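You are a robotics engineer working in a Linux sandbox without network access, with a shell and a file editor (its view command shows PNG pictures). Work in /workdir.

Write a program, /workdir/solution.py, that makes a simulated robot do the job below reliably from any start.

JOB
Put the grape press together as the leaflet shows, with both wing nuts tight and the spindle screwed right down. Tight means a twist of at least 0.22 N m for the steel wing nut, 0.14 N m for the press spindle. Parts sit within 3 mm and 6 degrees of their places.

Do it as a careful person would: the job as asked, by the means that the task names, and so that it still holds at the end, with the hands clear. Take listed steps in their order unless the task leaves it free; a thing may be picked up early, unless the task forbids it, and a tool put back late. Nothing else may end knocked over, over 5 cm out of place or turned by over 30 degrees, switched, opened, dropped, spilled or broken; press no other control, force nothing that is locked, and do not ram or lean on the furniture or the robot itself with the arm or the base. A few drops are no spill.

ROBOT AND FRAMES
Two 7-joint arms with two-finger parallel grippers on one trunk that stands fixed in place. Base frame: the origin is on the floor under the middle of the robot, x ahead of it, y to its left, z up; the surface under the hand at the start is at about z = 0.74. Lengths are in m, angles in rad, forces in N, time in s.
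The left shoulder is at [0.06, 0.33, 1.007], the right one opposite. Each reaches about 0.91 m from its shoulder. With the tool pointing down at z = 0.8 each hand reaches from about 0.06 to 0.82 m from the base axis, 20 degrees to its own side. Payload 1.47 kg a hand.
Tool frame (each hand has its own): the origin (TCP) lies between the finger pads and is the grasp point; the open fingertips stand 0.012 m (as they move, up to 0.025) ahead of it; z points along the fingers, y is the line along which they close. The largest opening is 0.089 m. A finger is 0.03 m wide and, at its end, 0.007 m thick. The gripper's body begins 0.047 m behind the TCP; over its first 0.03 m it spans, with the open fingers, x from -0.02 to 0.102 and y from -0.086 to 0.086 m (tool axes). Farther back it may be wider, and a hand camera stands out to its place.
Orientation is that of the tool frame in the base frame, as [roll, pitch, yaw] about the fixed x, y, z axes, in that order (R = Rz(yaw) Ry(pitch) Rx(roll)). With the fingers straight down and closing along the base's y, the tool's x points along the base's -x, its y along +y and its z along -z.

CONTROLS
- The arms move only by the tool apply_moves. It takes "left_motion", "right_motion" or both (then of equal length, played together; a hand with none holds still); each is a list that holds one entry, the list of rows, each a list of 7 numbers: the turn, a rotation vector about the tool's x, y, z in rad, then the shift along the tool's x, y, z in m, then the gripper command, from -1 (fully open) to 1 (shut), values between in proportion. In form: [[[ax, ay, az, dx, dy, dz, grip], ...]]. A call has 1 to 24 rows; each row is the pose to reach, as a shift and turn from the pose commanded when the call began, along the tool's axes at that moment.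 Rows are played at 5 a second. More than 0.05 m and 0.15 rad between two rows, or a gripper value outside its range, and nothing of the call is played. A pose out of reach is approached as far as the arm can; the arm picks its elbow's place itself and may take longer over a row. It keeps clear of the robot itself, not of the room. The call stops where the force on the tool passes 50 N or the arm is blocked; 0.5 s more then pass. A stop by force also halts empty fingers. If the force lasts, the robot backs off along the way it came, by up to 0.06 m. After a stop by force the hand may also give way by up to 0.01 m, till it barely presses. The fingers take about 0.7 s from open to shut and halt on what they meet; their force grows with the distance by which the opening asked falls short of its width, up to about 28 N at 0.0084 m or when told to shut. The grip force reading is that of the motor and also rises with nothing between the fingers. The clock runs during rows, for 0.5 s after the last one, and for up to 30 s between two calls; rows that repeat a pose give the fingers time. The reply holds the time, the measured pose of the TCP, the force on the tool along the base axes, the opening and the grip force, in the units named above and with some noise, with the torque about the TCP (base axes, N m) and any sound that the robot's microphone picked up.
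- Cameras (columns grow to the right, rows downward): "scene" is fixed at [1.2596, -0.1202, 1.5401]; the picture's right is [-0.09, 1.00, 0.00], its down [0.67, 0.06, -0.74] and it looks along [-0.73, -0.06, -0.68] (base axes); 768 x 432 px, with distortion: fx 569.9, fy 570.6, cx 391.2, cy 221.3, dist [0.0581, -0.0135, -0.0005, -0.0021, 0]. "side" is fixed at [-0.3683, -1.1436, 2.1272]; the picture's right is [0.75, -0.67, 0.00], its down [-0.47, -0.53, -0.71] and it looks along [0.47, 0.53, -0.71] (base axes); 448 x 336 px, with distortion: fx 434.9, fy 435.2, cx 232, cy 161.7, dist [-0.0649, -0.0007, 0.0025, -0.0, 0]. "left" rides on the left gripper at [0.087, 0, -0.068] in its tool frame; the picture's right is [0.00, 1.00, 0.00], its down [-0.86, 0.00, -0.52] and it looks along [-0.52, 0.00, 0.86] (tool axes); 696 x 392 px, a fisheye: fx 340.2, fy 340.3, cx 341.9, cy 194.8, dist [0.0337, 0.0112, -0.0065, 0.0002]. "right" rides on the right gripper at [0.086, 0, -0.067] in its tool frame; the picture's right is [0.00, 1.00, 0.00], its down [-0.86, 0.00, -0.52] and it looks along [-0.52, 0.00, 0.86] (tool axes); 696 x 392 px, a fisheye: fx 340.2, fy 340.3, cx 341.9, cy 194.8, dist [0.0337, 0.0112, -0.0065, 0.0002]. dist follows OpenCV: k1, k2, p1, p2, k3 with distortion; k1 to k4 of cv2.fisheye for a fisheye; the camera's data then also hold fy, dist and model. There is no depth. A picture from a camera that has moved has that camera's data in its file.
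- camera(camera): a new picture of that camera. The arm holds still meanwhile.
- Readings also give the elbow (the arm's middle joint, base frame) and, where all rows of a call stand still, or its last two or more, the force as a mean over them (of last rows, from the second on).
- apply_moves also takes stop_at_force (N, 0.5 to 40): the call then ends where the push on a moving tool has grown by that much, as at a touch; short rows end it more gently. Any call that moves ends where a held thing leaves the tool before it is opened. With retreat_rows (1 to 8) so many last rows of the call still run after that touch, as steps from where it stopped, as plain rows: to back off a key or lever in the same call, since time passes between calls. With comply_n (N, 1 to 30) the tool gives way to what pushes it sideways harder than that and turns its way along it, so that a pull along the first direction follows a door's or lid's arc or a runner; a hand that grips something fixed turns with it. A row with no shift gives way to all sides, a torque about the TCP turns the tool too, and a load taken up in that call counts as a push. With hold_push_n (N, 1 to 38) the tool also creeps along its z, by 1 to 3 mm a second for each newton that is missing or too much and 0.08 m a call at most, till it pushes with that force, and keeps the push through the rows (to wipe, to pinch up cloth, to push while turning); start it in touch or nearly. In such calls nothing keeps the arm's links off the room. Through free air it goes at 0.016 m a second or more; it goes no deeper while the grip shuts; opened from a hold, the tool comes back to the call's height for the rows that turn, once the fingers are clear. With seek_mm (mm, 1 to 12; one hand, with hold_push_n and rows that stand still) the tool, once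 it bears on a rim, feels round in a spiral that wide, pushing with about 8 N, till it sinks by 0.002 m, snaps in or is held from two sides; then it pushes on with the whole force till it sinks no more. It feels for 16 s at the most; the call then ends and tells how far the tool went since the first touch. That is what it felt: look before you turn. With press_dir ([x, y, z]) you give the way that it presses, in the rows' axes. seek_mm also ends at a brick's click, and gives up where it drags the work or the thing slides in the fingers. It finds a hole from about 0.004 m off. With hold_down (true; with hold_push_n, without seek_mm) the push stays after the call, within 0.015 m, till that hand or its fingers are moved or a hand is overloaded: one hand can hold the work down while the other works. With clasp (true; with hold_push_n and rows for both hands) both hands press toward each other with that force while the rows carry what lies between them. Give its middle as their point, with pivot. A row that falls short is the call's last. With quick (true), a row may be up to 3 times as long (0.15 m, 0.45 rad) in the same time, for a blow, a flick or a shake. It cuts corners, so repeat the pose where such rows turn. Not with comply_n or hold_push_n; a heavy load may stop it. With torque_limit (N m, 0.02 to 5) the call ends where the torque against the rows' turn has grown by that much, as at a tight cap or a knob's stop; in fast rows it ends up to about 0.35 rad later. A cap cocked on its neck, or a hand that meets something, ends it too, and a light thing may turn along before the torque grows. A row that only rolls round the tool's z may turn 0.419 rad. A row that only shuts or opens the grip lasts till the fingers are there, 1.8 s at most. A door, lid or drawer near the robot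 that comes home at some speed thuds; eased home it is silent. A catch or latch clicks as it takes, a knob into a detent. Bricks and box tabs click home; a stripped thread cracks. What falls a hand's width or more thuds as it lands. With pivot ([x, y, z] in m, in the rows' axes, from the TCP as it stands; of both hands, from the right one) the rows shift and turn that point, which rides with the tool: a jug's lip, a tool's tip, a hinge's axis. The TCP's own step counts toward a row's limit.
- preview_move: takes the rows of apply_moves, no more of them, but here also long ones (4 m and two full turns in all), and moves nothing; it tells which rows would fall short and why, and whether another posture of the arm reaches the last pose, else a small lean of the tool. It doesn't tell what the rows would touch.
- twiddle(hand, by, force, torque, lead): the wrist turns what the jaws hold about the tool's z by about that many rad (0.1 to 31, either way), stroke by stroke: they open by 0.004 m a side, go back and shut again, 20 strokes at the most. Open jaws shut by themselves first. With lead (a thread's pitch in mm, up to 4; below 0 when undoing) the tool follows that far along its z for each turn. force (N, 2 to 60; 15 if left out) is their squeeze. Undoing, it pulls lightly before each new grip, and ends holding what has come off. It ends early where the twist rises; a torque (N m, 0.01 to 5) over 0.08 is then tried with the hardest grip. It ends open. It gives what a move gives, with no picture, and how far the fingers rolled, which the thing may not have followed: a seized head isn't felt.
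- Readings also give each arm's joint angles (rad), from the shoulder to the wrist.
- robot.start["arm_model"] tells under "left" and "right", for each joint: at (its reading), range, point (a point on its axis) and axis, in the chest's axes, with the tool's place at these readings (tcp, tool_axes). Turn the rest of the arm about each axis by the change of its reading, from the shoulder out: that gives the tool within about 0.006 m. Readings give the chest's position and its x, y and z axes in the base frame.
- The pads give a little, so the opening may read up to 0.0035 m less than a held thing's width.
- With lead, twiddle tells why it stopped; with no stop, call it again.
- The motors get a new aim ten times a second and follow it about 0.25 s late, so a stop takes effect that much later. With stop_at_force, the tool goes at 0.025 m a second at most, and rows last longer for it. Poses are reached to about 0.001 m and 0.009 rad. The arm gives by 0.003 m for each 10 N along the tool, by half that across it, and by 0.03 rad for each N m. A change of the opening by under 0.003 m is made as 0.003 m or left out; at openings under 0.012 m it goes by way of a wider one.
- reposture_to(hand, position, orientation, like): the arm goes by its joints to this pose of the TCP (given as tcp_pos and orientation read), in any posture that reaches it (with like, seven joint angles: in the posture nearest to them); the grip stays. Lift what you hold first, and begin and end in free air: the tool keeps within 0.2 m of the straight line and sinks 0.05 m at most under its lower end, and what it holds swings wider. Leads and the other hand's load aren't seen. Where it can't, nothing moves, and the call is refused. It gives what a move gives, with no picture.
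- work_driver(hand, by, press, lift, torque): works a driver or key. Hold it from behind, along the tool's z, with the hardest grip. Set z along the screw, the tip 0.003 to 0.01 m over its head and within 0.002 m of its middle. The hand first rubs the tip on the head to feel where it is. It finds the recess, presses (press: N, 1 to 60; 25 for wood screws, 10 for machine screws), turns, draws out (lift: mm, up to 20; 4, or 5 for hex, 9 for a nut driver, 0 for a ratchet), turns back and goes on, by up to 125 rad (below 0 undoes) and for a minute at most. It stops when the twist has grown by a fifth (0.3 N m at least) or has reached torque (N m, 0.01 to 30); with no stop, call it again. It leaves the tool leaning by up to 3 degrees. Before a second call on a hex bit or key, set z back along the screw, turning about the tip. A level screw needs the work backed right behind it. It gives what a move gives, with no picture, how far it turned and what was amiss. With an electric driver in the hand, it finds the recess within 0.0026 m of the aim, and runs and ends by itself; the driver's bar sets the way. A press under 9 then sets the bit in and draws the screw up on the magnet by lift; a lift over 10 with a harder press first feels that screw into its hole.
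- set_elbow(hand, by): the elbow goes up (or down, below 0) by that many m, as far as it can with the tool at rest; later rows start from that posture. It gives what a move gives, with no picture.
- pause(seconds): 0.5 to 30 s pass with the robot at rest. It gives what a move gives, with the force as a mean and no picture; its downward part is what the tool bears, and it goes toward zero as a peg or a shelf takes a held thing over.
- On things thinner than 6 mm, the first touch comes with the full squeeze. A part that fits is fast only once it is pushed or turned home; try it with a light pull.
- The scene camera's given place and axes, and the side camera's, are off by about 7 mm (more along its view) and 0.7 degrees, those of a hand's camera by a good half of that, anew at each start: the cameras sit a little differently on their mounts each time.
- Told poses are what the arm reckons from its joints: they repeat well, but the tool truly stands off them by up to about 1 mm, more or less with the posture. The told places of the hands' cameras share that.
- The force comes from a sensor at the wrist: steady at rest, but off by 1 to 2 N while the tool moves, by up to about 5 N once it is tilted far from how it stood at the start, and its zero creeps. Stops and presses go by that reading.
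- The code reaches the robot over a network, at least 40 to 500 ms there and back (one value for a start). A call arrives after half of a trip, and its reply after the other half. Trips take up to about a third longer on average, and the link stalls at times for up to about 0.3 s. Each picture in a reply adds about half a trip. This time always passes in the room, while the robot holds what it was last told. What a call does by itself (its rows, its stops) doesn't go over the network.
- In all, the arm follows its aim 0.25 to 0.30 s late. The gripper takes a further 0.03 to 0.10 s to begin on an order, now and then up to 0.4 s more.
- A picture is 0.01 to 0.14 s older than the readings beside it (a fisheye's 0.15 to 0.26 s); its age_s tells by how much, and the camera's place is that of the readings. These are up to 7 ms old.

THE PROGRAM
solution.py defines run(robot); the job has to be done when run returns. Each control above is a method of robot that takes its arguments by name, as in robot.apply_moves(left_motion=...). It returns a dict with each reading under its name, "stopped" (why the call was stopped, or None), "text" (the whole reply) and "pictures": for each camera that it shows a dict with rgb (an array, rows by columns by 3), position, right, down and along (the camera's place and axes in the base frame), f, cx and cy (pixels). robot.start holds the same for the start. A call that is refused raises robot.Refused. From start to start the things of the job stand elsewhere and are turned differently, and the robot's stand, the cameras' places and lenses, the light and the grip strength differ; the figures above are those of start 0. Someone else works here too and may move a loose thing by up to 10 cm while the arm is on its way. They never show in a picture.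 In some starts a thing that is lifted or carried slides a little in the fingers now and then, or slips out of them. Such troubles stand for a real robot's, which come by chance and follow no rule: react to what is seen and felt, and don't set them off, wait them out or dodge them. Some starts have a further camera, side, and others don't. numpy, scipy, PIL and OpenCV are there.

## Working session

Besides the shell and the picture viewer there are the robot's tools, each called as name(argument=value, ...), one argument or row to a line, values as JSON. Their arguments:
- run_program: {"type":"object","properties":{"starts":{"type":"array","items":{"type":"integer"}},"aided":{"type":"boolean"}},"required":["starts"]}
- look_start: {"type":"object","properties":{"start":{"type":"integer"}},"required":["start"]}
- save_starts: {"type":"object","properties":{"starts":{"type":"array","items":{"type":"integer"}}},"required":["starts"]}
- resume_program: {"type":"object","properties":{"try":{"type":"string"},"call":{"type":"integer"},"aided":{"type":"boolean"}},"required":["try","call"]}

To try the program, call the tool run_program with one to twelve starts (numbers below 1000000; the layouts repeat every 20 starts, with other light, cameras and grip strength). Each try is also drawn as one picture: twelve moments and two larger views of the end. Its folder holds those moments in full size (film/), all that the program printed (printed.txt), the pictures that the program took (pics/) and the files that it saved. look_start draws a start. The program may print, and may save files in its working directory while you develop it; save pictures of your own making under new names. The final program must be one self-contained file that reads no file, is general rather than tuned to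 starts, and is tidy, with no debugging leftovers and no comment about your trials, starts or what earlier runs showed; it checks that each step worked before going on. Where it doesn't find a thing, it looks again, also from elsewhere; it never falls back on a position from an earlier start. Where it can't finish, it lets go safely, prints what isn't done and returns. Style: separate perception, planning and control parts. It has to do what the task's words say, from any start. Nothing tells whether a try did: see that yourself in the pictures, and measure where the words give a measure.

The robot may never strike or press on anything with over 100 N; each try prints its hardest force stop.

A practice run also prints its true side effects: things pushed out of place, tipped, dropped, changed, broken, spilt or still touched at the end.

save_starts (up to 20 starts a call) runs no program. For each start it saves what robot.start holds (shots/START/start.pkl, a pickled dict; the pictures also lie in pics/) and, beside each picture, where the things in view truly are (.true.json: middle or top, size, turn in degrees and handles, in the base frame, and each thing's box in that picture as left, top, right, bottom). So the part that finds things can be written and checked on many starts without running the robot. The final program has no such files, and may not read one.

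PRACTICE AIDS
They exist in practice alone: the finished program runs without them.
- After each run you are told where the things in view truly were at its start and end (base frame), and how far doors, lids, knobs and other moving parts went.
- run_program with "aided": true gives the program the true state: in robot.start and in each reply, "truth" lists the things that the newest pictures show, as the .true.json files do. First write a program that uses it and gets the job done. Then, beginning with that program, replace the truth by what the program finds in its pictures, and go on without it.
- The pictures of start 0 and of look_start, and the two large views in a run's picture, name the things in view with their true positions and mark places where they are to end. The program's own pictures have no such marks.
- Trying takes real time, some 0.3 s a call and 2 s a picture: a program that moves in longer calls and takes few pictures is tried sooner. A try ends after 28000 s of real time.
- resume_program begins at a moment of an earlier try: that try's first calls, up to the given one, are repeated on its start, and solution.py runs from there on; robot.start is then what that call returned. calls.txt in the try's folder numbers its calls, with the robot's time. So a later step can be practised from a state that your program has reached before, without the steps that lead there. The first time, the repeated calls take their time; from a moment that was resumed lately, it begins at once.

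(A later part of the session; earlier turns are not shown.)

```bash
cd /workdir && cat src/p4b_planner.py; cat src/p5a_arm.py
```

```text
# ======================================================================================================================
# Planning: grips, places to put things down, and ways that keep clear
# ======================================================================================================================

HOVER = 0.05                # how far the hand stands over a grip before it goes down
REGRIP_COST = 4.0


def lowest(frame, boxes):
    """The height over the table of the lowest corner of boxes that are given in a frame."""
    return float(carry(frame, boxes[:, CORNERS, np.arange(3)])[..., 2].min()) - TABLE


def arched(heights):
    """The lowest profile over the heights that has no dip."""
    heights = np.array(heights)
    for start, end in itertools.combinations(range(len(heights)), 2):
        heights[start:end] = np.maximum(heights[start:end], np.linspace(heights[start], heights[end], end - start, endpoint=False))
    return heights


class Obstacles:
    """The surfaces of things, as points."""

    def __init__(self, things):
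        points = np.concatenate([carry(thing.frame, thing.kind.skin) for thing in things] + [np.zeros((1, 3))])
        self.points = points[np.argsort(points[:, 2])]

    def above(self, height):
        return self.points[np.searchsorted(self.points[:, 2], height):]

    def room(self, frame, boxes, enough):
        """The least distance, up to enough, from boxes that are given in a frame."""
        points = carry(inverse(frame), self.above(TABLE + lowest(frame, boxes) - enough))
        points = points[np.all((points > boxes[:, 0].min(0) - enough) & (points < boxes[:, 1].max(0) + enough), 1)]
        for low, high in boxes:
            outside = np.maximum(low - points, points - high)
            outside = outside[outside.max(1) < enough]
            if len(outside):
                enough = min(enough, float(np.min(np.linalg.norm(np.maximum(outside, 0), axis=1) + np.minimum(outside.max(1), 0))))
        return enough

    def clear_of(self, kind, frame):
        return self.room(frame, kind.bounds[None], 0.013) > 0.012

    def lift(self, frame, boxes, margin):
        """How far boxes that are given in a frame have to be raised to pass over everything with a margin."""
        floor = lowest(frame, boxes)
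        lift, points = max(margin - floor, 0.0), self.above(TABLE + floor - margin)
        corners = carry(frame, boxes[:, CORNERS, np.arange(3)]).reshape(-1, 3)[:, :2]
        points = points[np.all((points[:, :2] > corners.min(0) - 1.5 * margin) & (points[:, :2] < corners.max(0) + 1.5 * margin), 1)]
        points, up = carry(inverse(frame), points), np.where(np.abs(frame[2, :3]) < 1e-6, 1e-6, frame[2, :3])
        for low, high in boxes if len(points) else ():
            first, second = (points - low + margin) / up, (points - high - margin) / up
            leave = np.maximum(first, second).min(1)
            lift = leave[leave > np.minimum(first, second).max(1)].max(initial=lift)
        return float(lift)

    def forearm_room(self, joint_points):
        balls = np.linspace(joint_points[5], joint_points[3], 5)
        points = self.above(balls[:, 2].min() - 0.1)
        return float(np.linalg.norm(points[:, None] - balls, axis=2).min(initial=1.0)) - 0.065


class Move:
    """An arm takes a thing by a grip and puts it at goal. turn tells which of the thing's like sides the grip is on."""

    def __init__(self, thing, arm, grip, turn, goal, final, cost):
        self.thing, self.arm, self.grip, self.turn, self.goal, self.final, self.cost = thing, arm, grip, turn, goal, final, cost


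class Drag:
    """An arm sets its shut fingers on a thing, with the tool at start, and draws it along by some way."""

    def __init__(self, thing, arm, start, way, cost):
        self.thing, self.arm, self.start, self.way, self.cost = thing, arm, start, way, cost


class Planner:
    """Chooses arms, grips and ways. spent are the tool's poses of failed grips and of detours: they are not repeated for ever."""

    def __init__(self, arms, scene):
        self.arms, self.scene = arms, scene
        self.spent = []

    def slack(self, point):
        """For each arm, how easily it reaches a point from above."""
        return [arm.kinematics.slack(facing(point, 0)) for arm in self.arms]

    def hardest(self, seats):
        """The seat that is farthest out: it is filled while there is most room around it."""
        return min(seats, key=lambda seat: max(self.slack((self.scene.base.frame @ seat.place)[:3, 3])))

    def tipping(self, tool, pivot):
        """The arm that best reaches a pose, and the least outward tilt about a pivot that it needs for that."""
        arm = self.arms[int(np.argmax(self.slack(tool[:3, 3])))]
        across = np.cross(turned(Z * arm.kinematics.bearing(pivot)) @ X, Z)
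        tilts = [pose(pivot, turned(across * angle)) @ pose(-pivot) for angle in np.arange(0, 0.121, 0.01)]
        return arm, next((tilt for tilt in tilts if arm.kinematics.slack(shift(z=0.03) @ tilt @ tool) > 0.008), tilts[-1])

    def goal(self, seat):
        """The pose in which a thing is let go over its seat."""
        frame = self.scene.base.frame @ shift(z=seat.drop) @ seat.place
        return self.tipping(frame @ seat.thread.grip.tool, frame[:3, 3])[1] @ frame if seat.thread else frame

    def winding(self, frame, grip):
        """The arm and the tool's pose for screwing on a thing, with the wrist wound back; None where it is out of reach."""
        tool = frame @ grip.tool
        arm, tilt = self.tipping(tool, carry(tool, Z * fingertip(grip.width)))
        joints = arm.kinematics.solve(tilt @ tool)
        if joints is None:
            return arm, None
        beyond = arm.kinematics.roll(joints) + 0.65
        return arm, tilt @ tool @ turn(Z, wrap(beyond, math.pi) - beyond)

    def obstacles(self, without=None):
        return Obstacles([thing for thing in self.scene.things if thing is not without])

    @staticmethod
    def posture_cost(kinematics, tool, obstacles):
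        """How awkward the pose is for the arm: infinite where it is out of reach."""
        joints = kinematics.solve(tool)
        if joints is None or abs(joints[6]) > 2.55 or abs(joints[4]) > 2.0 or joints[5] < 0.2 or joints[3] > 2.85:
            return math.inf
        if obstacles.forearm_room(kinematics.forward(joints)[1]) < 0.01:
            return math.inf
        return 0.08 * joints[6] ** 2 + 2 * max(abs(joints[6]) - 2.0, 0) + 0.3 * joints[4] ** 2 + 2 * max(0.5 - joints[5], 0)

    def cost(self, arm, tool, grip, obstacles):
        """What it costs to have the hand at a grip: infinite where it cannot come down there."""
        boxes = grip.boxes
        if tool[2, 2] > -0.5 or lowest(tool, boxes) < 0.0005 or lowest(tool, boxes[8:]) < 0.008:
            return math.inf
        slack = min(arm.kinematics.slack(shift(z=rise) @ tool) for rise in (0, 0.03))
        if slack < 0.004:
            return math.inf
        fingers = obstacles.room(tool, boxes[[0, 1, 4, 5]], 0.008)
        if fingers < 0.0005:
            return math.inf
        hand = obstacles.room(tool, boxes[[2, 3, 6, 7, *range(8, len(boxes))]], 0.02)
        if hand < 0.002 or obstacles.lift(tool, boxes, 0.0002) > 0.001:
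            return math.inf
        repeats = sum(np.abs(tool - other)[:3, 3].max() < 0.008 and np.abs(tool - other).max() < 0.2 for other in self.spent)
        if repeats > 1:
            return math.inf
        return (self.posture_cost(arm.kinematics, tool, obstacles) + 2 * max(1 - slack / 0.03, 0) ** 2 + 2 * repeats
                + 2 * (1 - fingers / 0.008) ** 2 + 2 * (1 - hand / 0.02) ** 2)

    def options(self, kind, frame, obstacles, holds, setting_down=False):
        """For each (arm, grip) that can be at a thing in this pose: the least cost, and the thing's turn for it."""
        found, sides = {}, kind.sides(frame)
        for arm, grip in holds:
            cant = grip.cant if setting_down and frame[2, 2] > 0.9 else np.eye(4)
            cost, index = min((self.cost(arm, frame @ like @ cant @ grip.tool, grip, obstacles), index) for index, like in enumerate(sides))
            if cost < math.inf:
                found[arm, grip] = cost, sides[index]
        return found

    def uncovered(self, things):
        """Those of the things that can be lifted straight up."""
        return [thing for thing in things
                if not any(self.scene.clashes(thing.kind, shift(z=rise) @ thing.frame, thing) for rise in (0.012, 0.024, 0.036))]

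    def takes(self, thing):
        """The options for taking up a thing, without those at which the hand would land on the thing itself."""
        options = self.options(thing.kind, thing.frame, self.obstacles(thing), itertools.product(self.arms, thing.kind.grips))
        itself = Obstacles([thing])
        return {(arm, grip): (cost, like) for (arm, grip), (cost, like) in options.items()
                if itself.room(thing.frame @ like @ grip.tool, grip.boxes, 0.002) > -0.002}

    def free_spots(self, kind, obstacles, count=8):
        """Places on the table with room around them, apart from one another."""
        grid = np.array([point[:2] for point in level_grid(WORKPLACE, 0.02, TABLE)[0] if self.scene.on_ground(point, 0.015)])
        room = cKDTree(obstacles.points[:, :2]).query(grid)[0] - min(kind.radius, 0.06)
        far = np.min([np.linalg.norm(grid - arm.kinematics.shoulder[:2], axis=1) for arm in self.arms], 0)
        merit = np.where(room > 0.015, np.minimum(room, 0.07) - 0.15 * np.abs(far - 0.5), -np.inf)
        spots = []
        while len(spots) < count and merit.max() > -np.inf:
            spots.append(grid[merit.argmax()])
            merit[np.linalg.norm(grid - spots[-1], axis=1) < 0.09] = -np.inf
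        return spots

    def rests(self, kind, obstacles):
        """Poses in which a thing may be put down between two grips."""
        frames = []
        for (x, y), rest in itertools.product(self.free_spots(kind, obstacles), kind.rests):
            span = 2 * math.pi / (len(kind.turns) if rest[2, 2] > 0.9 else 1)
            middle = carry(rest, kind.middle)
            frames += [shift(x, y, TABLE) @ turn(Z, yaw) @ shift(-middle[0], -middle[1]) @ rest
                       for yaw in np.arange(0, span - 1e-6, math.pi / 4)]
        return [frame for frame in frames if obstacles.clear_of(kind, frame)]

    def arrivals(self, things, seat):
        """The options for bringing one of the things into the seat."""
        obstacles = self.obstacles(things[0] if len(things) == 1 else None)
        return self.options(seat.kind, self.goal(seat), obstacles, itertools.product(self.arms, seat.grips))

    def next_move(self, things, seat):
        """The first move on the best way for one of the things to the seat, by way of the table where it has to be; or None."""
        kind, goal = seat.kind, self.goal(seat)
        holds = list(itertools.product(self.arms, kind.grips))
        obstacles = self.obstacles(things[0] if len(things) == 1 else None)
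        onward = {hold: (cost, goal @ like, True) for hold, (cost, like) in self.arrivals(things, seat).items()}
        takes = [(thing, self.takes(thing)) for thing in self.uncovered(things)]

        def best():
            moves = [Move(thing, *hold, like, *onward[hold][1:], cost + hold[1].cost + onward[hold][0])
                     for thing, options in takes for hold, (cost, like) in options.items() if hold in onward]
            return min(moves, key=lambda move: move.cost, default=None)

        if onward and (best() is None or best().cost > 2 * REGRIP_COST):
            stations, newest = self.rests(kind, obstacles), list(onward)
            for last in (False, True):
                wanted = [hold for hold in holds if not last or any(hold in options for _, options in takes)]
                newest = self.lead_back(kind, stations, obstacles, onward, newest, wanted)
        return best()

    def parking_spot(self, arm, kind, grip):
        """A pose on the table in which an arm can put down what it holds by this grip, or None."""
        obstacles = self.obstacles()
        spots = [(cost, frame @ like) for frame in self.rests(kind, obstacles)
                 for cost, like in self.options(kind, frame, obstacles, [(arm, grip)], True).values()]
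        return min(spots, key=lambda spot: spot[0], default=(0, None))[1]

    def removal(self, things):
        """A move that takes the first of the things that has a usual grip free, and puts it on the table; or None."""
        for thing in self.uncovered(things):
            for (arm, grip), (cost, like) in sorted(self.takes(thing).items(), key=lambda entry: entry[0][1].cost + entry[1][0]):
                goal = self.parking_spot(arm, thing.kind, grip)
                if goal is not None:
                    return Move(thing, arm, grip, like, goal, False, cost)
        return None

    def lead_back(self, kind, stations, obstacles, onward, holds, wanted):
        """Adds to onward the wanted holds that can put the thing down where one of the given holds can take it up."""
        ways = []
        for frame in stations:
            costs = [cost + hold[1].cost + onward[hold][0] for hold, (cost, _) in self.options(kind, frame, obstacles, holds).items()]
            if costs:
                ways.append((REGRIP_COST + min(costs), frame))
        added = set()
        for rest, frame in sorted(ways, key=lambda way: way[0]):
            hopeful = [hold for hold in wanted if rest + 0.5 < onward.get(hold, (math.inf,))[0]]
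            for hold, (cost, like) in self.options(kind, frame, obstacles, hopeful, True).items():
                if cost + rest < onward.get(hold, (math.inf,))[0]:
                    onward[hold] = cost + rest, frame @ like, False
                    added.add(hold)
        return [hold for hold in wanted if hold in added]

    @staticmethod
    def pinches(thing):
        """Grips on whatever part of a thing is uppermost, however it lies. Their cost is that of their slant and their lever."""
        kind, down = thing.kind, -thing.frame[2, :3]
        points = np.concatenate([solid.skin(0.002 + 0.015 * kind.radius) for solid in kind.solids])
        anchors = few(points[np.argsort(points @ down)[:len(points) // 2]], 40)
        anchors = anchors[np.unique(np.round(anchors / (0.008 + 0.2 * kind.radius)), axis=0, return_index=True)[1]]
        for heading, lean, tilt in itertools.product(np.arange(16) * math.pi / 8, (0, -0.4, 0.4, -0.8, 0.8), (0, -0.3, 0.3, -0.6, 0.6)):
            axes = thing.frame[:3, :3].T @ facing((0, 0, 0), heading, lean)[:3, :3] @ turned(X * tilt)
            everything = points @ axes
            for anchor in anchors @ axes if abs(lean) + abs(tilt) < 1.2 else ():
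                wider = everything[np.all(np.abs(everything - anchor)[:, :2] < (0.018, 0.09), 1)]
                near = wider[np.abs(wider[:, 0] - anchor[0]) < 0.015]
                for tip in near[:, 2].min() + np.array([0.004, 0.007, 0.012]):
                    held, deeper = near[near[:, 2] < tip], wider[wider[:, 2] < tip + 0.003]
                    low, high = held[:, 1].min(), held[:, 1].max()
                    faces = held[held[:, 1] < low + 0.001][:, ::2], held[held[:, 1] > high - 0.001][:, ::2]
                    skew = cKDTree(faces[0]).query(faces[1])[0].min()
                    if 0.003 < high - low < 0.075 and skew < 0.3 * (high - low) + 0.001 and np.ptp(deeper[:, 1]) < high - low + 0.002:
                        point = np.array([anchor[0], (low + high) / 2, tip])
                        lever = np.abs(kind.middle @ axes - point)[0] + np.abs(faces[0][:, 0].mean() - point[0])
                        grip = Grip(axes @ point, axes[:, 1], axes[:, 2], high - low, 0.0,
                                    cost=abs(lean) + 2 * abs(tilt) + 40 * lever + 100 * skew + 0.006 / (tip - near[:, 2].min()))
                        grip.least = 0.5 * grip.width
                        yield grip

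    def put_down(self, arm, kind, grip, level, spots, obstacles):
        """The best pose, at the first of the spots that has one, for putting down a thing that is tipped by level; or None."""
        for spot in spots:
            goals = [shift(*spot) @ resting(kind, turned(Z * yaw) @ level) for yaw in np.arange(8) * math.pi / 4]
            costs = [self.cost(arm, goal @ grip.tool, grip, obstacles) if obstacles.clear_of(kind, goal) else math.inf for goal in goals]
            if min(costs) < REGRIP_COST:
                return goals[int(np.argmin(costs))]
        return None

    def pluck(self, things, takers):
        """The best move that picks one of the things up as it lies, and puts it down in the open as nearly at rest as can be; or None.

        takers are the arms that are to go on from there.
        """
        moves = []
        for thing in self.uncovered(things):
            kind, others, itself = thing.kind, self.obstacles(thing), Obstacles([thing])
            spots, ups, hopeful = self.free_spots(kind, others), kind.ups(), []
            spots.sort(key=lambda spot: max(arm.kinematics.slack(facing((*spot, TABLE + 0.1), 0)) for arm in takers) < 0.05)
            for grip in self.pinches(thing):
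                up = ups[np.argmin(ups @ grip.tool[:3, 2])]
                slant = math.acos(np.clip(-up @ grip.tool[:3, 2], -1, 1))
                hopeful.append((grip.cost + 8 * max(slant - 0.8, 0), grip, up, slant))
            for hope, grip, up, slant in sorted(hopeful, key=lambda entry: entry[0]):
                if any(move.cost < hope + 1.5 for move in moves) or len(moves) > 12:
                    break
                costs = [self.cost(arm, thing.frame @ grip.tool, grip, others) for arm in self.arms]
                cost, arm = min(costs), self.arms[int(np.argmin(costs))]
                if cost == math.inf or itself.room(thing.frame @ grip.tool, grip.boxes, 0.002) < 0:
                    continue
                for lack in np.arange(0, slant + 0.15, 0.15):
                    level = Rotation.align_vectors([Z], [turned(unit(np.cross(grip.tool[:3, 2], up)) * lack) @ up])[0].as_matrix()
                    goal = self.put_down(arm, kind, grip, level, spots, others)
                    if goal is not None:
                        moves.append(Move(thing, arm, grip, np.eye(4), goal, False, grip.cost + cost + 8 * lack))
                        break
        return min(moves, key=lambda move: move.cost, default=None)

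    def ways_out(self, thing, others):
        """The level ways along which a thing can slide, each with the room that it has at the end; the roomiest first."""
        kind, ways = thing.kind, []
        touching = max(self.scene.overlap(kind, thing.frame, thing)[0], 0) + 0.001
        for heading, length in itertools.product(np.arange(16) * math.pi / 8, (0.025, 0.05)):
            way = turned(Z * heading) @ X * length
            frames = between(thing.frame, pose(way) @ thing.frame, 0.007)
            if (self.scene.on_ground(thing.middle + way, 0)
                    and all(self.scene.overlap(kind, frame, thing)[0] < touching for frame in frames)):
                ways.append((others.room(frames[-1], kind.bounds[None], 0.05) + 0.1 * length, way))
        return ranked(ways)

    def drag(self, things):
        """The best way to draw one of the things away from its neighbours, or None."""
        drags = []
        for thing in things:
            others, itself = self.obstacles(thing), Obstacles([thing])
            ways, tops = self.ways_out(thing, others)[:6], itself.above(itself.points[-1, 2] - 0.0015)
            spots = few(tops[np.argsort(np.linalg.norm(tops - thing.middle, axis=1))], 8) if ways else ()
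            for arm, spot, heading, lean in itertools.product(self.arms, spots, np.arange(12) * math.pi / 6, (0, -0.4, 0.4, -0.8, 0.8)):
                start = facing(spot, heading, lean) @ shift(-0.012 * np.sign(lean), 0, -fingertip(0))
                start = shift(z=itself.lift(start, FINGERTIPS.boxes, 0.0002)) @ start
                cost = self.cost(arm, start, FINGERTIPS, others) + 2 * abs(lean) + 30 * apart(pose(spot), pose(thing.middle))
                for room, way in ways if cost < math.inf else ():
                    if all(self.cost(arm, pose(way * share) @ start, FINGERTIPS, others) < math.inf for share in (0.5, 1)):
                        drags.append(Drag(thing, arm, start, way, cost - 100 * room))
                        break
        return min(drags, key=lambda drag: drag.cost, default=None)

    @staticmethod
    def hand_parts(arm, load):
        """The boxes of the hand, at each opening that it is to pass, and of its load; each set with its frame in the tool's."""
        last = arm.opening if load else arm.asked_opening
        openings = np.unique(np.linspace(arm.opening, last, 2 + int(abs(last - arm.opening) / 0.035)).round(3))
        parts = [(np.eye(4), hand_boxes(opening, fingertip(min(opening, 0.03)))) for opening in openings]
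        return parts + ([(load.frame, load.kind.bounds[None])] if load else [])

    def viewpoint(self, arm, target, distance, heading, floor, load=None):
        """A pose from which the camera has the target just clear of the fingers, with the hand floor over the table at least."""
        kinematics, obstacles, ahead = arm.kinematics, self.obstacles(), turned(Z * heading) @ X
        upright = facing(ahead * (0.087 - 0.34 * distance) + Z * (0.94 * distance - 0.068), heading)
        across = np.cross(turned(Z * kinematics.bearing(target)) @ X, Z)
        for tilt in np.arange(0, 0.61, 0.05):
            tool = pose(target, turned(across * tilt)) @ upright
            if kinematics.slack(tool) > 0.012:
                break
        for _ in range(4):
            tool = kinematics.drawn_in(tool)
            tool = shift(z=max(max(floor - lowest(tool @ offset, boxes), obstacles.lift(tool @ offset, boxes, 0.03))
                               for offset, boxes in self.hand_parts(arm, load))) @ tool
        return kinematics.drawn_in(tool)

    def way(self, arm, goal, load=None):
        """Poses that take the hand and its load over whatever stands between it and goal."""
        obstacles, kinematics, parts = self.obstacles(), arm.kinematics, self.hand_parts(arm, load)

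        def room(tool):
            return min(obstacles.room(tool @ offset, boxes, 0.012) for offset, boxes in parts)

        track, best = kinematics.swing(arm.aim, goal), None
        wanted = min(room(arm.aim), room(goal)) - 0.002
        for margin, bend in itertools.product((0.022, 0.012, 0.006), (0, 0.7, -0.7)):
            poses = [kinematics.drawn_in(tool, bend) for tool in track]
            for _ in range(5):
                lifts = [max(obstacles.lift(tool @ offset, boxes, margin) for offset, boxes in parts) for tool in poses]
                if max(lifts) < 0.002:
                    break
                heights = arched([tool[2, 3] + lift for tool, lift in zip(poses, lifts)])
                poses = [kinematics.drawn_in(shift(z=height - tool[2, 3]) @ tool, bend) for tool, height in zip(track, heights)]
            ends = between(arm.aim, poses[0], 0.01) + between(poses[-1], goal, 0.01)
            merit = min(min(map(room, ends)) - wanted, 0.004 - max(lifts), min(map(kinematics.slack, poses)))
            if best is None or merit > best[0]:
                best = merit, [arm.aim, poses[0], *poses[::2], poses[-1], goal]
            if merit >= 0:
                break
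        return [tool for start, end in zip(best[1], best[1][1:]) for tool in between(start, end, 0.047, 0.145)]


# ======================================================================================================================
# Control: moving an arm
# ======================================================================================================================

class Trouble(Exception):
    """A step did not go as planned."""


class Arm:
    """One arm with its hand and camera. aim is the commanded pose of the tool, tool the measured one."""

    def __init__(self, robot, side):
        start = robot.start
        self.robot, self.side = robot, side
        self.kinematics = Kinematics(start["arm_model"][side], pose(start["chest position"], np.array(start["chest axes"]).T))
        self.mount = Mount()
        self.asked_opening = FULL_OPENING
        self.bias, self.pairs = np.zeros(3), []
        self.note(start)
        self.aim = self.tool

    def note(self, reply):
        side = self.side
        self.reading = pose(reply[side + "_tcp_pos"], Rotation.from_euler("xyz", reply[side + "_orientation"]).as_matrix())
        self.tool = pose(self.bias) @ self.reading
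        self.joints = np.array(reply[side + "_joint angles"], float)
        self.roll = self.kinematics.roll(self.joints)
        self.opening = float(reply[side + "_width"])
        self.force = np.array(reply.get(side + "_mean force", reply[side + "_wrist_force"]), float)
        self.torque = np.array(reply[side + "_ft_torque"], float)
        self.stopped = reply["stopped"]
        self.short = any(key.startswith(side + " hand out of reach") for key in reply)

    def play(self, poses, **options):
        """Runs the tool through the poses. Tells whether it got to the end."""
        poses, grip = list(poses), np.clip(1 - 2 * self.asked_opening / FULL_OPENING, -1, 1)
        while poses:
            rows, back = [], inverse(self.aim)
            for step in (back @ entry for entry in poses[:24]):
                rotation = rotation_vector(step)
                if rows and np.linalg.norm(rotation) > 2.9:
                    break
                rows.append([float(value) for value in (*rotation, *step[:3, 3], grip)])
            self.note(self.robot.apply_moves(**{self.side + "_motion": [rows]}, **options))
            if self.stopped or self.short:
                self.aim = self.tool
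                return False
            self.aim, poses = poses[len(rows) - 1], poses[len(rows):]
        return True

    def set_opening(self, opening):
        self.asked_opening = opening
        self.play([self.aim] * 2)

    def reposture(self, goal):
        """Goes to the pose by the joints, into the posture with the elbow up."""
        joints = self.kinematics.solve(goal)
        self.note(self.robot.reposture_to(hand=self.side, position=[float(value) for value in goal[:3, 3]], like=joints.tolist(),
                                          orientation=Rotation.from_matrix(goal[:3, :3]).as_euler("xyz").tolist()))
        self.aim = self.tool

    def look(self):
        """Takes a picture. The camera's place is the finest reading of the tool's pose, so aim is set by it."""
        picture = self.robot.camera(camera=self.side)["pictures"][self.side]
        told = told_place(picture)
        self.pairs.append((self.reading, told))
        self.aim = self.tool = told @ inverse(self.camera_on_tool())
        return View(picture, self.mount, self.tool, placed(finger_screens(self.opening), self.tool))

    def camera_on_tool(self):
        """The camera's told place in the tool's frame, set apart from the steady bias of the tool's readings."""
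        slopes = np.concatenate([np.c_[tool[:3, :3], np.eye(3)] for tool, _ in self.pairs] + [np.eye(6)[3:] * 0.5])
        offsets = np.concatenate([(camera - tool)[:3, 3] for tool, camera in self.pairs] + [np.zeros(3)])
        place, self.bias = np.linalg.lstsq(slopes, offsets, rcond=None)[0].reshape(2, 3)
        return pose(place, Rotation.from_matrix([tool[:3, :3].T @ camera[:3, :3] for tool, camera in self.pairs]).mean().as_matrix())
```

```bash
cd /workdir && ls runs/039_start242/pics | grep png | tail -n 130 | tr '\n' ' '; cat strip.py; sed -n 300,500p runs/039_start242/calls.txt | awk '{printf "%s:%s:%s ", $1,$2,substr($4,1,3)}'
```

```text
271_right.png 274_right.png 281_right.png 286_right.png 288_right.png 298_right.png 300_right.png 302_right.png 306_right.png 311_right.png 319_left.png 321_left.png 323_left.png 325_left.png 330_left.png 336_left.png 338_left.png 340_left.png 343_left.png 348_left.png 354_left.png 356_left.png 358_left.png 360_left.png 365_left.png 370_left.png 373_left.png 375_left.png 377_left.png 384_left.png 388_left.png 390_left.png 396_right.png 401_right.png 408_left.png 410_left.png 413_left.png 415_left.png 420_left.png 426_left.png 428_left.png 430_left.png 434_left.png 439_left.png 444_left.png 446_left.png 448_left.png 451_left.png 457_left.png 462_left.png 464_left.png 466_left.png 468_left.png 473_left.png 478_left.png 483_left.png 485_left.png 487_left.png 492_left.png 497_left.png 499_left.png 501_left.png 505_left.png 510_left.png 516_left.png 518_left.png 520_left.png 522_left.png 527_left.png 534_left.png 536_left.png 538_left.png 541_left.png 546_left.png 551_left.png 553_left.png 555_left.png 557_left.png 563_left.png 569_left.png 571_left.png 573_left.png 575_left.png 580_left.png 586_left.png 591_left.png 593_left.png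 596_left.png 601_left.png 606_left.png 608_left.png 610_left.png 613_left.png 618_left.png 624_left.png 628_left.png 630_left.png 633_left.png 640_left.png 642_left.png 644_left.png 646_left.png 653_left.png 658_left.png 660_left.png 662_left.png 665_left.png 670_left.png 675_left.png 679_left.png 681_left.png 683_left.png 691_left.png 693_left.png 695_left.png 698_left.png 703_left.png 708_left.png 712_left.png 714_left.png 719_right.png 725_right.png 732_left.png 734_left.png 736_left.png 738_left.png 743_left.png 749_left.png 751_left.png 753_left.png import sys
from PIL import Image, ImageDraw
import glob,os,json
ps=sorted(glob.glob('runs/%s/pics/*.png'%sys.argv[1]),key=lambda s:int(os.path.basename(s).split('_')[0]))
a,b=int(sys.argv[2]),int(sys.argv[3])
ps=ps[a:b or None] if a<0 else [p for p in ps if a<=int(os.path.basename(p).split('_')[0])<=b]
W,H=348,196
s=Image.new('RGB',(W*4,H*((len(ps)+3)//4)))
for i,p in enumerate(ps):
    im=Image.open(p).convert('RGB').resize((W,H)); ImageDraw.Draw(im).text((4,4),os.path.basename(p)+' '+str(json.load(open(p[:-3]+'json'))['position']),fill='yellow'); s.paste(im,(i%4*W,i//4*H))
s.save('/tmp/a.png')
300:797.2:app 301:797.6:cam 302:801.5:app 303:802.8:app 304:804.7:app 305:807.8:app 306:808.0:cam 307:811.4:app 308:812.8:app 309:814.1:app 310:820.1:app 311:820.3:cam 312:825.5:app 313:825.7:cam 314:831.0:app 315:831.1:cam 316:839.1:app 317:839.3:cam 318:843.0:app 319:844.4:app 320:846.2:app 321:848.4:app 322:848.6:cam 323:851.9:app 324:853.3:app 325:854.6:app 326:860.6:app 327:860.8:cam 328:866.1:app 329:866.4:cam 330:871.6:app 331:871.8:cam 332:880.1:app 333:880.3:cam 334:884.0:app 335:885.6:app 336:887.4:app 337:888.9:app 338:890.8:app 339:896.4:app 340:896.6:cam 341:899.3:app 342:902.0:rep 343:905.9:app 344:906.2:cam 345:911.4:app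 346:911.6:cam 347:916.6:app 348:920.5:rep 349:926.3:app 350:928.5:app 351:928.7:cam 352:932.5:app 353:933.9:app 354:936.6:app 355:939.6:app 356:939.8:cam 357:943.5:app 358:945.0:app 359:946.5:app 360:949.5:app 361:952.6:rep 362:958.1:app 363:958.3:cam 364:963.6:app 365:963.8:cam 366:969.0:app 367:969.3:cam 368:977.4:app 369:977.6:cam 370:981.3:app 371:982.9:app 372:984.7:app 373:987.9:app 374:988.1:cam 375:991.6:app 376:993.5:app 377:994.8:app 378:1000.8:app 379:1002.2:app 380:1002.4:cam 381:1007.6:app 382:1007.9:cam 383:1013.1:app 384:1013.3:cam 385:1021.5:app 386:1025.2:app 387:1025.4:cam 388:1029.2:app 389:1030.5:app 390:1032.4:app 391:1036.9:app 392:1037.1:cam 393:1040.5:app 394:1041.9:app 395:1043.2:app 396:1048.0:app 397:1048.2:cam 398:1053.4:app 399:1053.6:cam 400:1058.9:app 401:1059.1:cam 402:1068.1:app 403:1069.4:app 404:1069.7:cam 405:1073.5:app 406:1074.8:app 407:1076.7:app 408:1080.1:app 409:1080.3:cam 410:1084.0:app 411:1085.3:app 412:1086.6:app 413:1092.6:app 414:1092.8:cam 415:1098.1:app 416:1098.3:cam 417:1103.6:app 418:1103.8:cam 419:1111.4:app 420:1111.6:cam 421:1115.3:app 422:1116.7:app 423:1118.6:app 424:1120.7:app 425:1120.9:cam 426:1124.5:app 427:1125.8:app 428:1127.1:app 429:1133.1:app 430:1133.3:cam 431:1136.0:app 432:1138.5:rep 433:1142.4:app 434:1142.6:cam 435:1147.9:app 436:1148.1:cam 437:1155.7:app 438:1155.8:cam 439:1159.5:app 440:1160.9:app 441:1162.7:app 442:1166.1:app 443:1166.3:cam 444:1169.8:app 445:1171.2:app 446:1172.5:app 447:1177.3:app 448:1177.5:cam 449:1182.8:app 450:1183.0:cam 451:1188.3:app 452:1188.5:cam 453:1197.2:app 454:1198.6:app 455:1198.8:cam 456:1202.5:app 457:1204.4:app 458:1206.3:app 459:1210.9:app 460:1211.1:cam 461:1214.7:app 462:1216.0:app 463:1217.4:app 464:1223.4:app 465:1225.3:app 466:1225.5:cam 467:1230.8:app 468:1231.0:cam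 469:1236.2:app 470:1236.4:cam 471:1243.0:app 472:1243.3:cam 473:1247.1:app 474:1248.5:app 475:1250.3:app 476:1252.5:app 477:1252.6:cam 478:1256.0:app 479:1257.3:app 480:1258.7:app 481:1264.5:app 482:1266.4:app 483:1266.7:cam 484:1272.0:app 485:1272.2:cam 486:1277.4:app 487:1277.7:cam 488:1286.3:app 489:1290.2:app 490:1290.4:cam 491:1294.2:app 492:1295.5:app 493:1297.4:app 494:1300.7:app 495:1300.9:cam 496:1304.2:app 497:1305.6:app 498:1306.9:app 499:1310.5:app 500:1310.7:cam 
```

```bash
cd /workdir && python3 strip.py 039_start242 296 410 && cp /tmp/a.png /tmp/a1.png && python3 strip.py 039_start242 411 520 && cp /tmp/a.png /tmp/a2.png; grep -n "YOKE" src/p*.py
```

```text
src/p2_models.py:23:YOKE_HEIGHT = 0.016
src/p2_models.py:170:        solids += [box((side * 0.013, side * 0.098), 0.011, (0, YOKE_HEIGHT), lines="tb"),
src/p2_models.py:171:                   Cylinder(0.014, 0, YOKE_HEIGHT, shift(side * POST_Y), bore=0.005)]
src/p2_models.py:248:YOKE_GRIPS = [Grip((0, 0, 0.011), Y, -Z, 0.035, 0.007), Grip((0, 0, 0.013), Y, -Z, 0.035, 0.006, cost=1.0, gap=0.0025)]
src/p2_models.py:249:YOKE = Kind("yoke", yoke_solids(), RED, 2, YOKE_GRIPS)
src/p2_models.py:319:            [Seat(YOKE, shift(z=yoke) @ turn(Z, math.pi / 2), YOKE_GRIPS, 0.048, POST_TIP - yoke)],
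src/p2_models.py:320:            [Seat(NUT, post @ shift(z=yoke + YOKE_HEIGHT), [WING_GRIP], 0.028, 0.0085, stud.travel, stud) for post in posts],
src/p3d_finder.py:121:INVENTORY = (FULL_RACK, FULL_RACK, HOOP, PLATE, YOKE, STAND, LEAFLET, COLLAR, COLLAR, SPINDLE, NUT, NUT)
src/p3d_finder.py:149:    things = [thing for thing in scene.things if thing.kind in (BASE, HOOP, PLATE, YOKE)]
src/p5b_handling.py:138:        if self.load.kind is YOKE:
src/p5b_handling.py:146:        if lowest_point(YOKE, frame) > POST_SHOULDER:
src/p6_job.py:120:        if not self.see_seated(seat, [self.hands.look()], SURE if seat.kind is YOKE else LIKELY):
```

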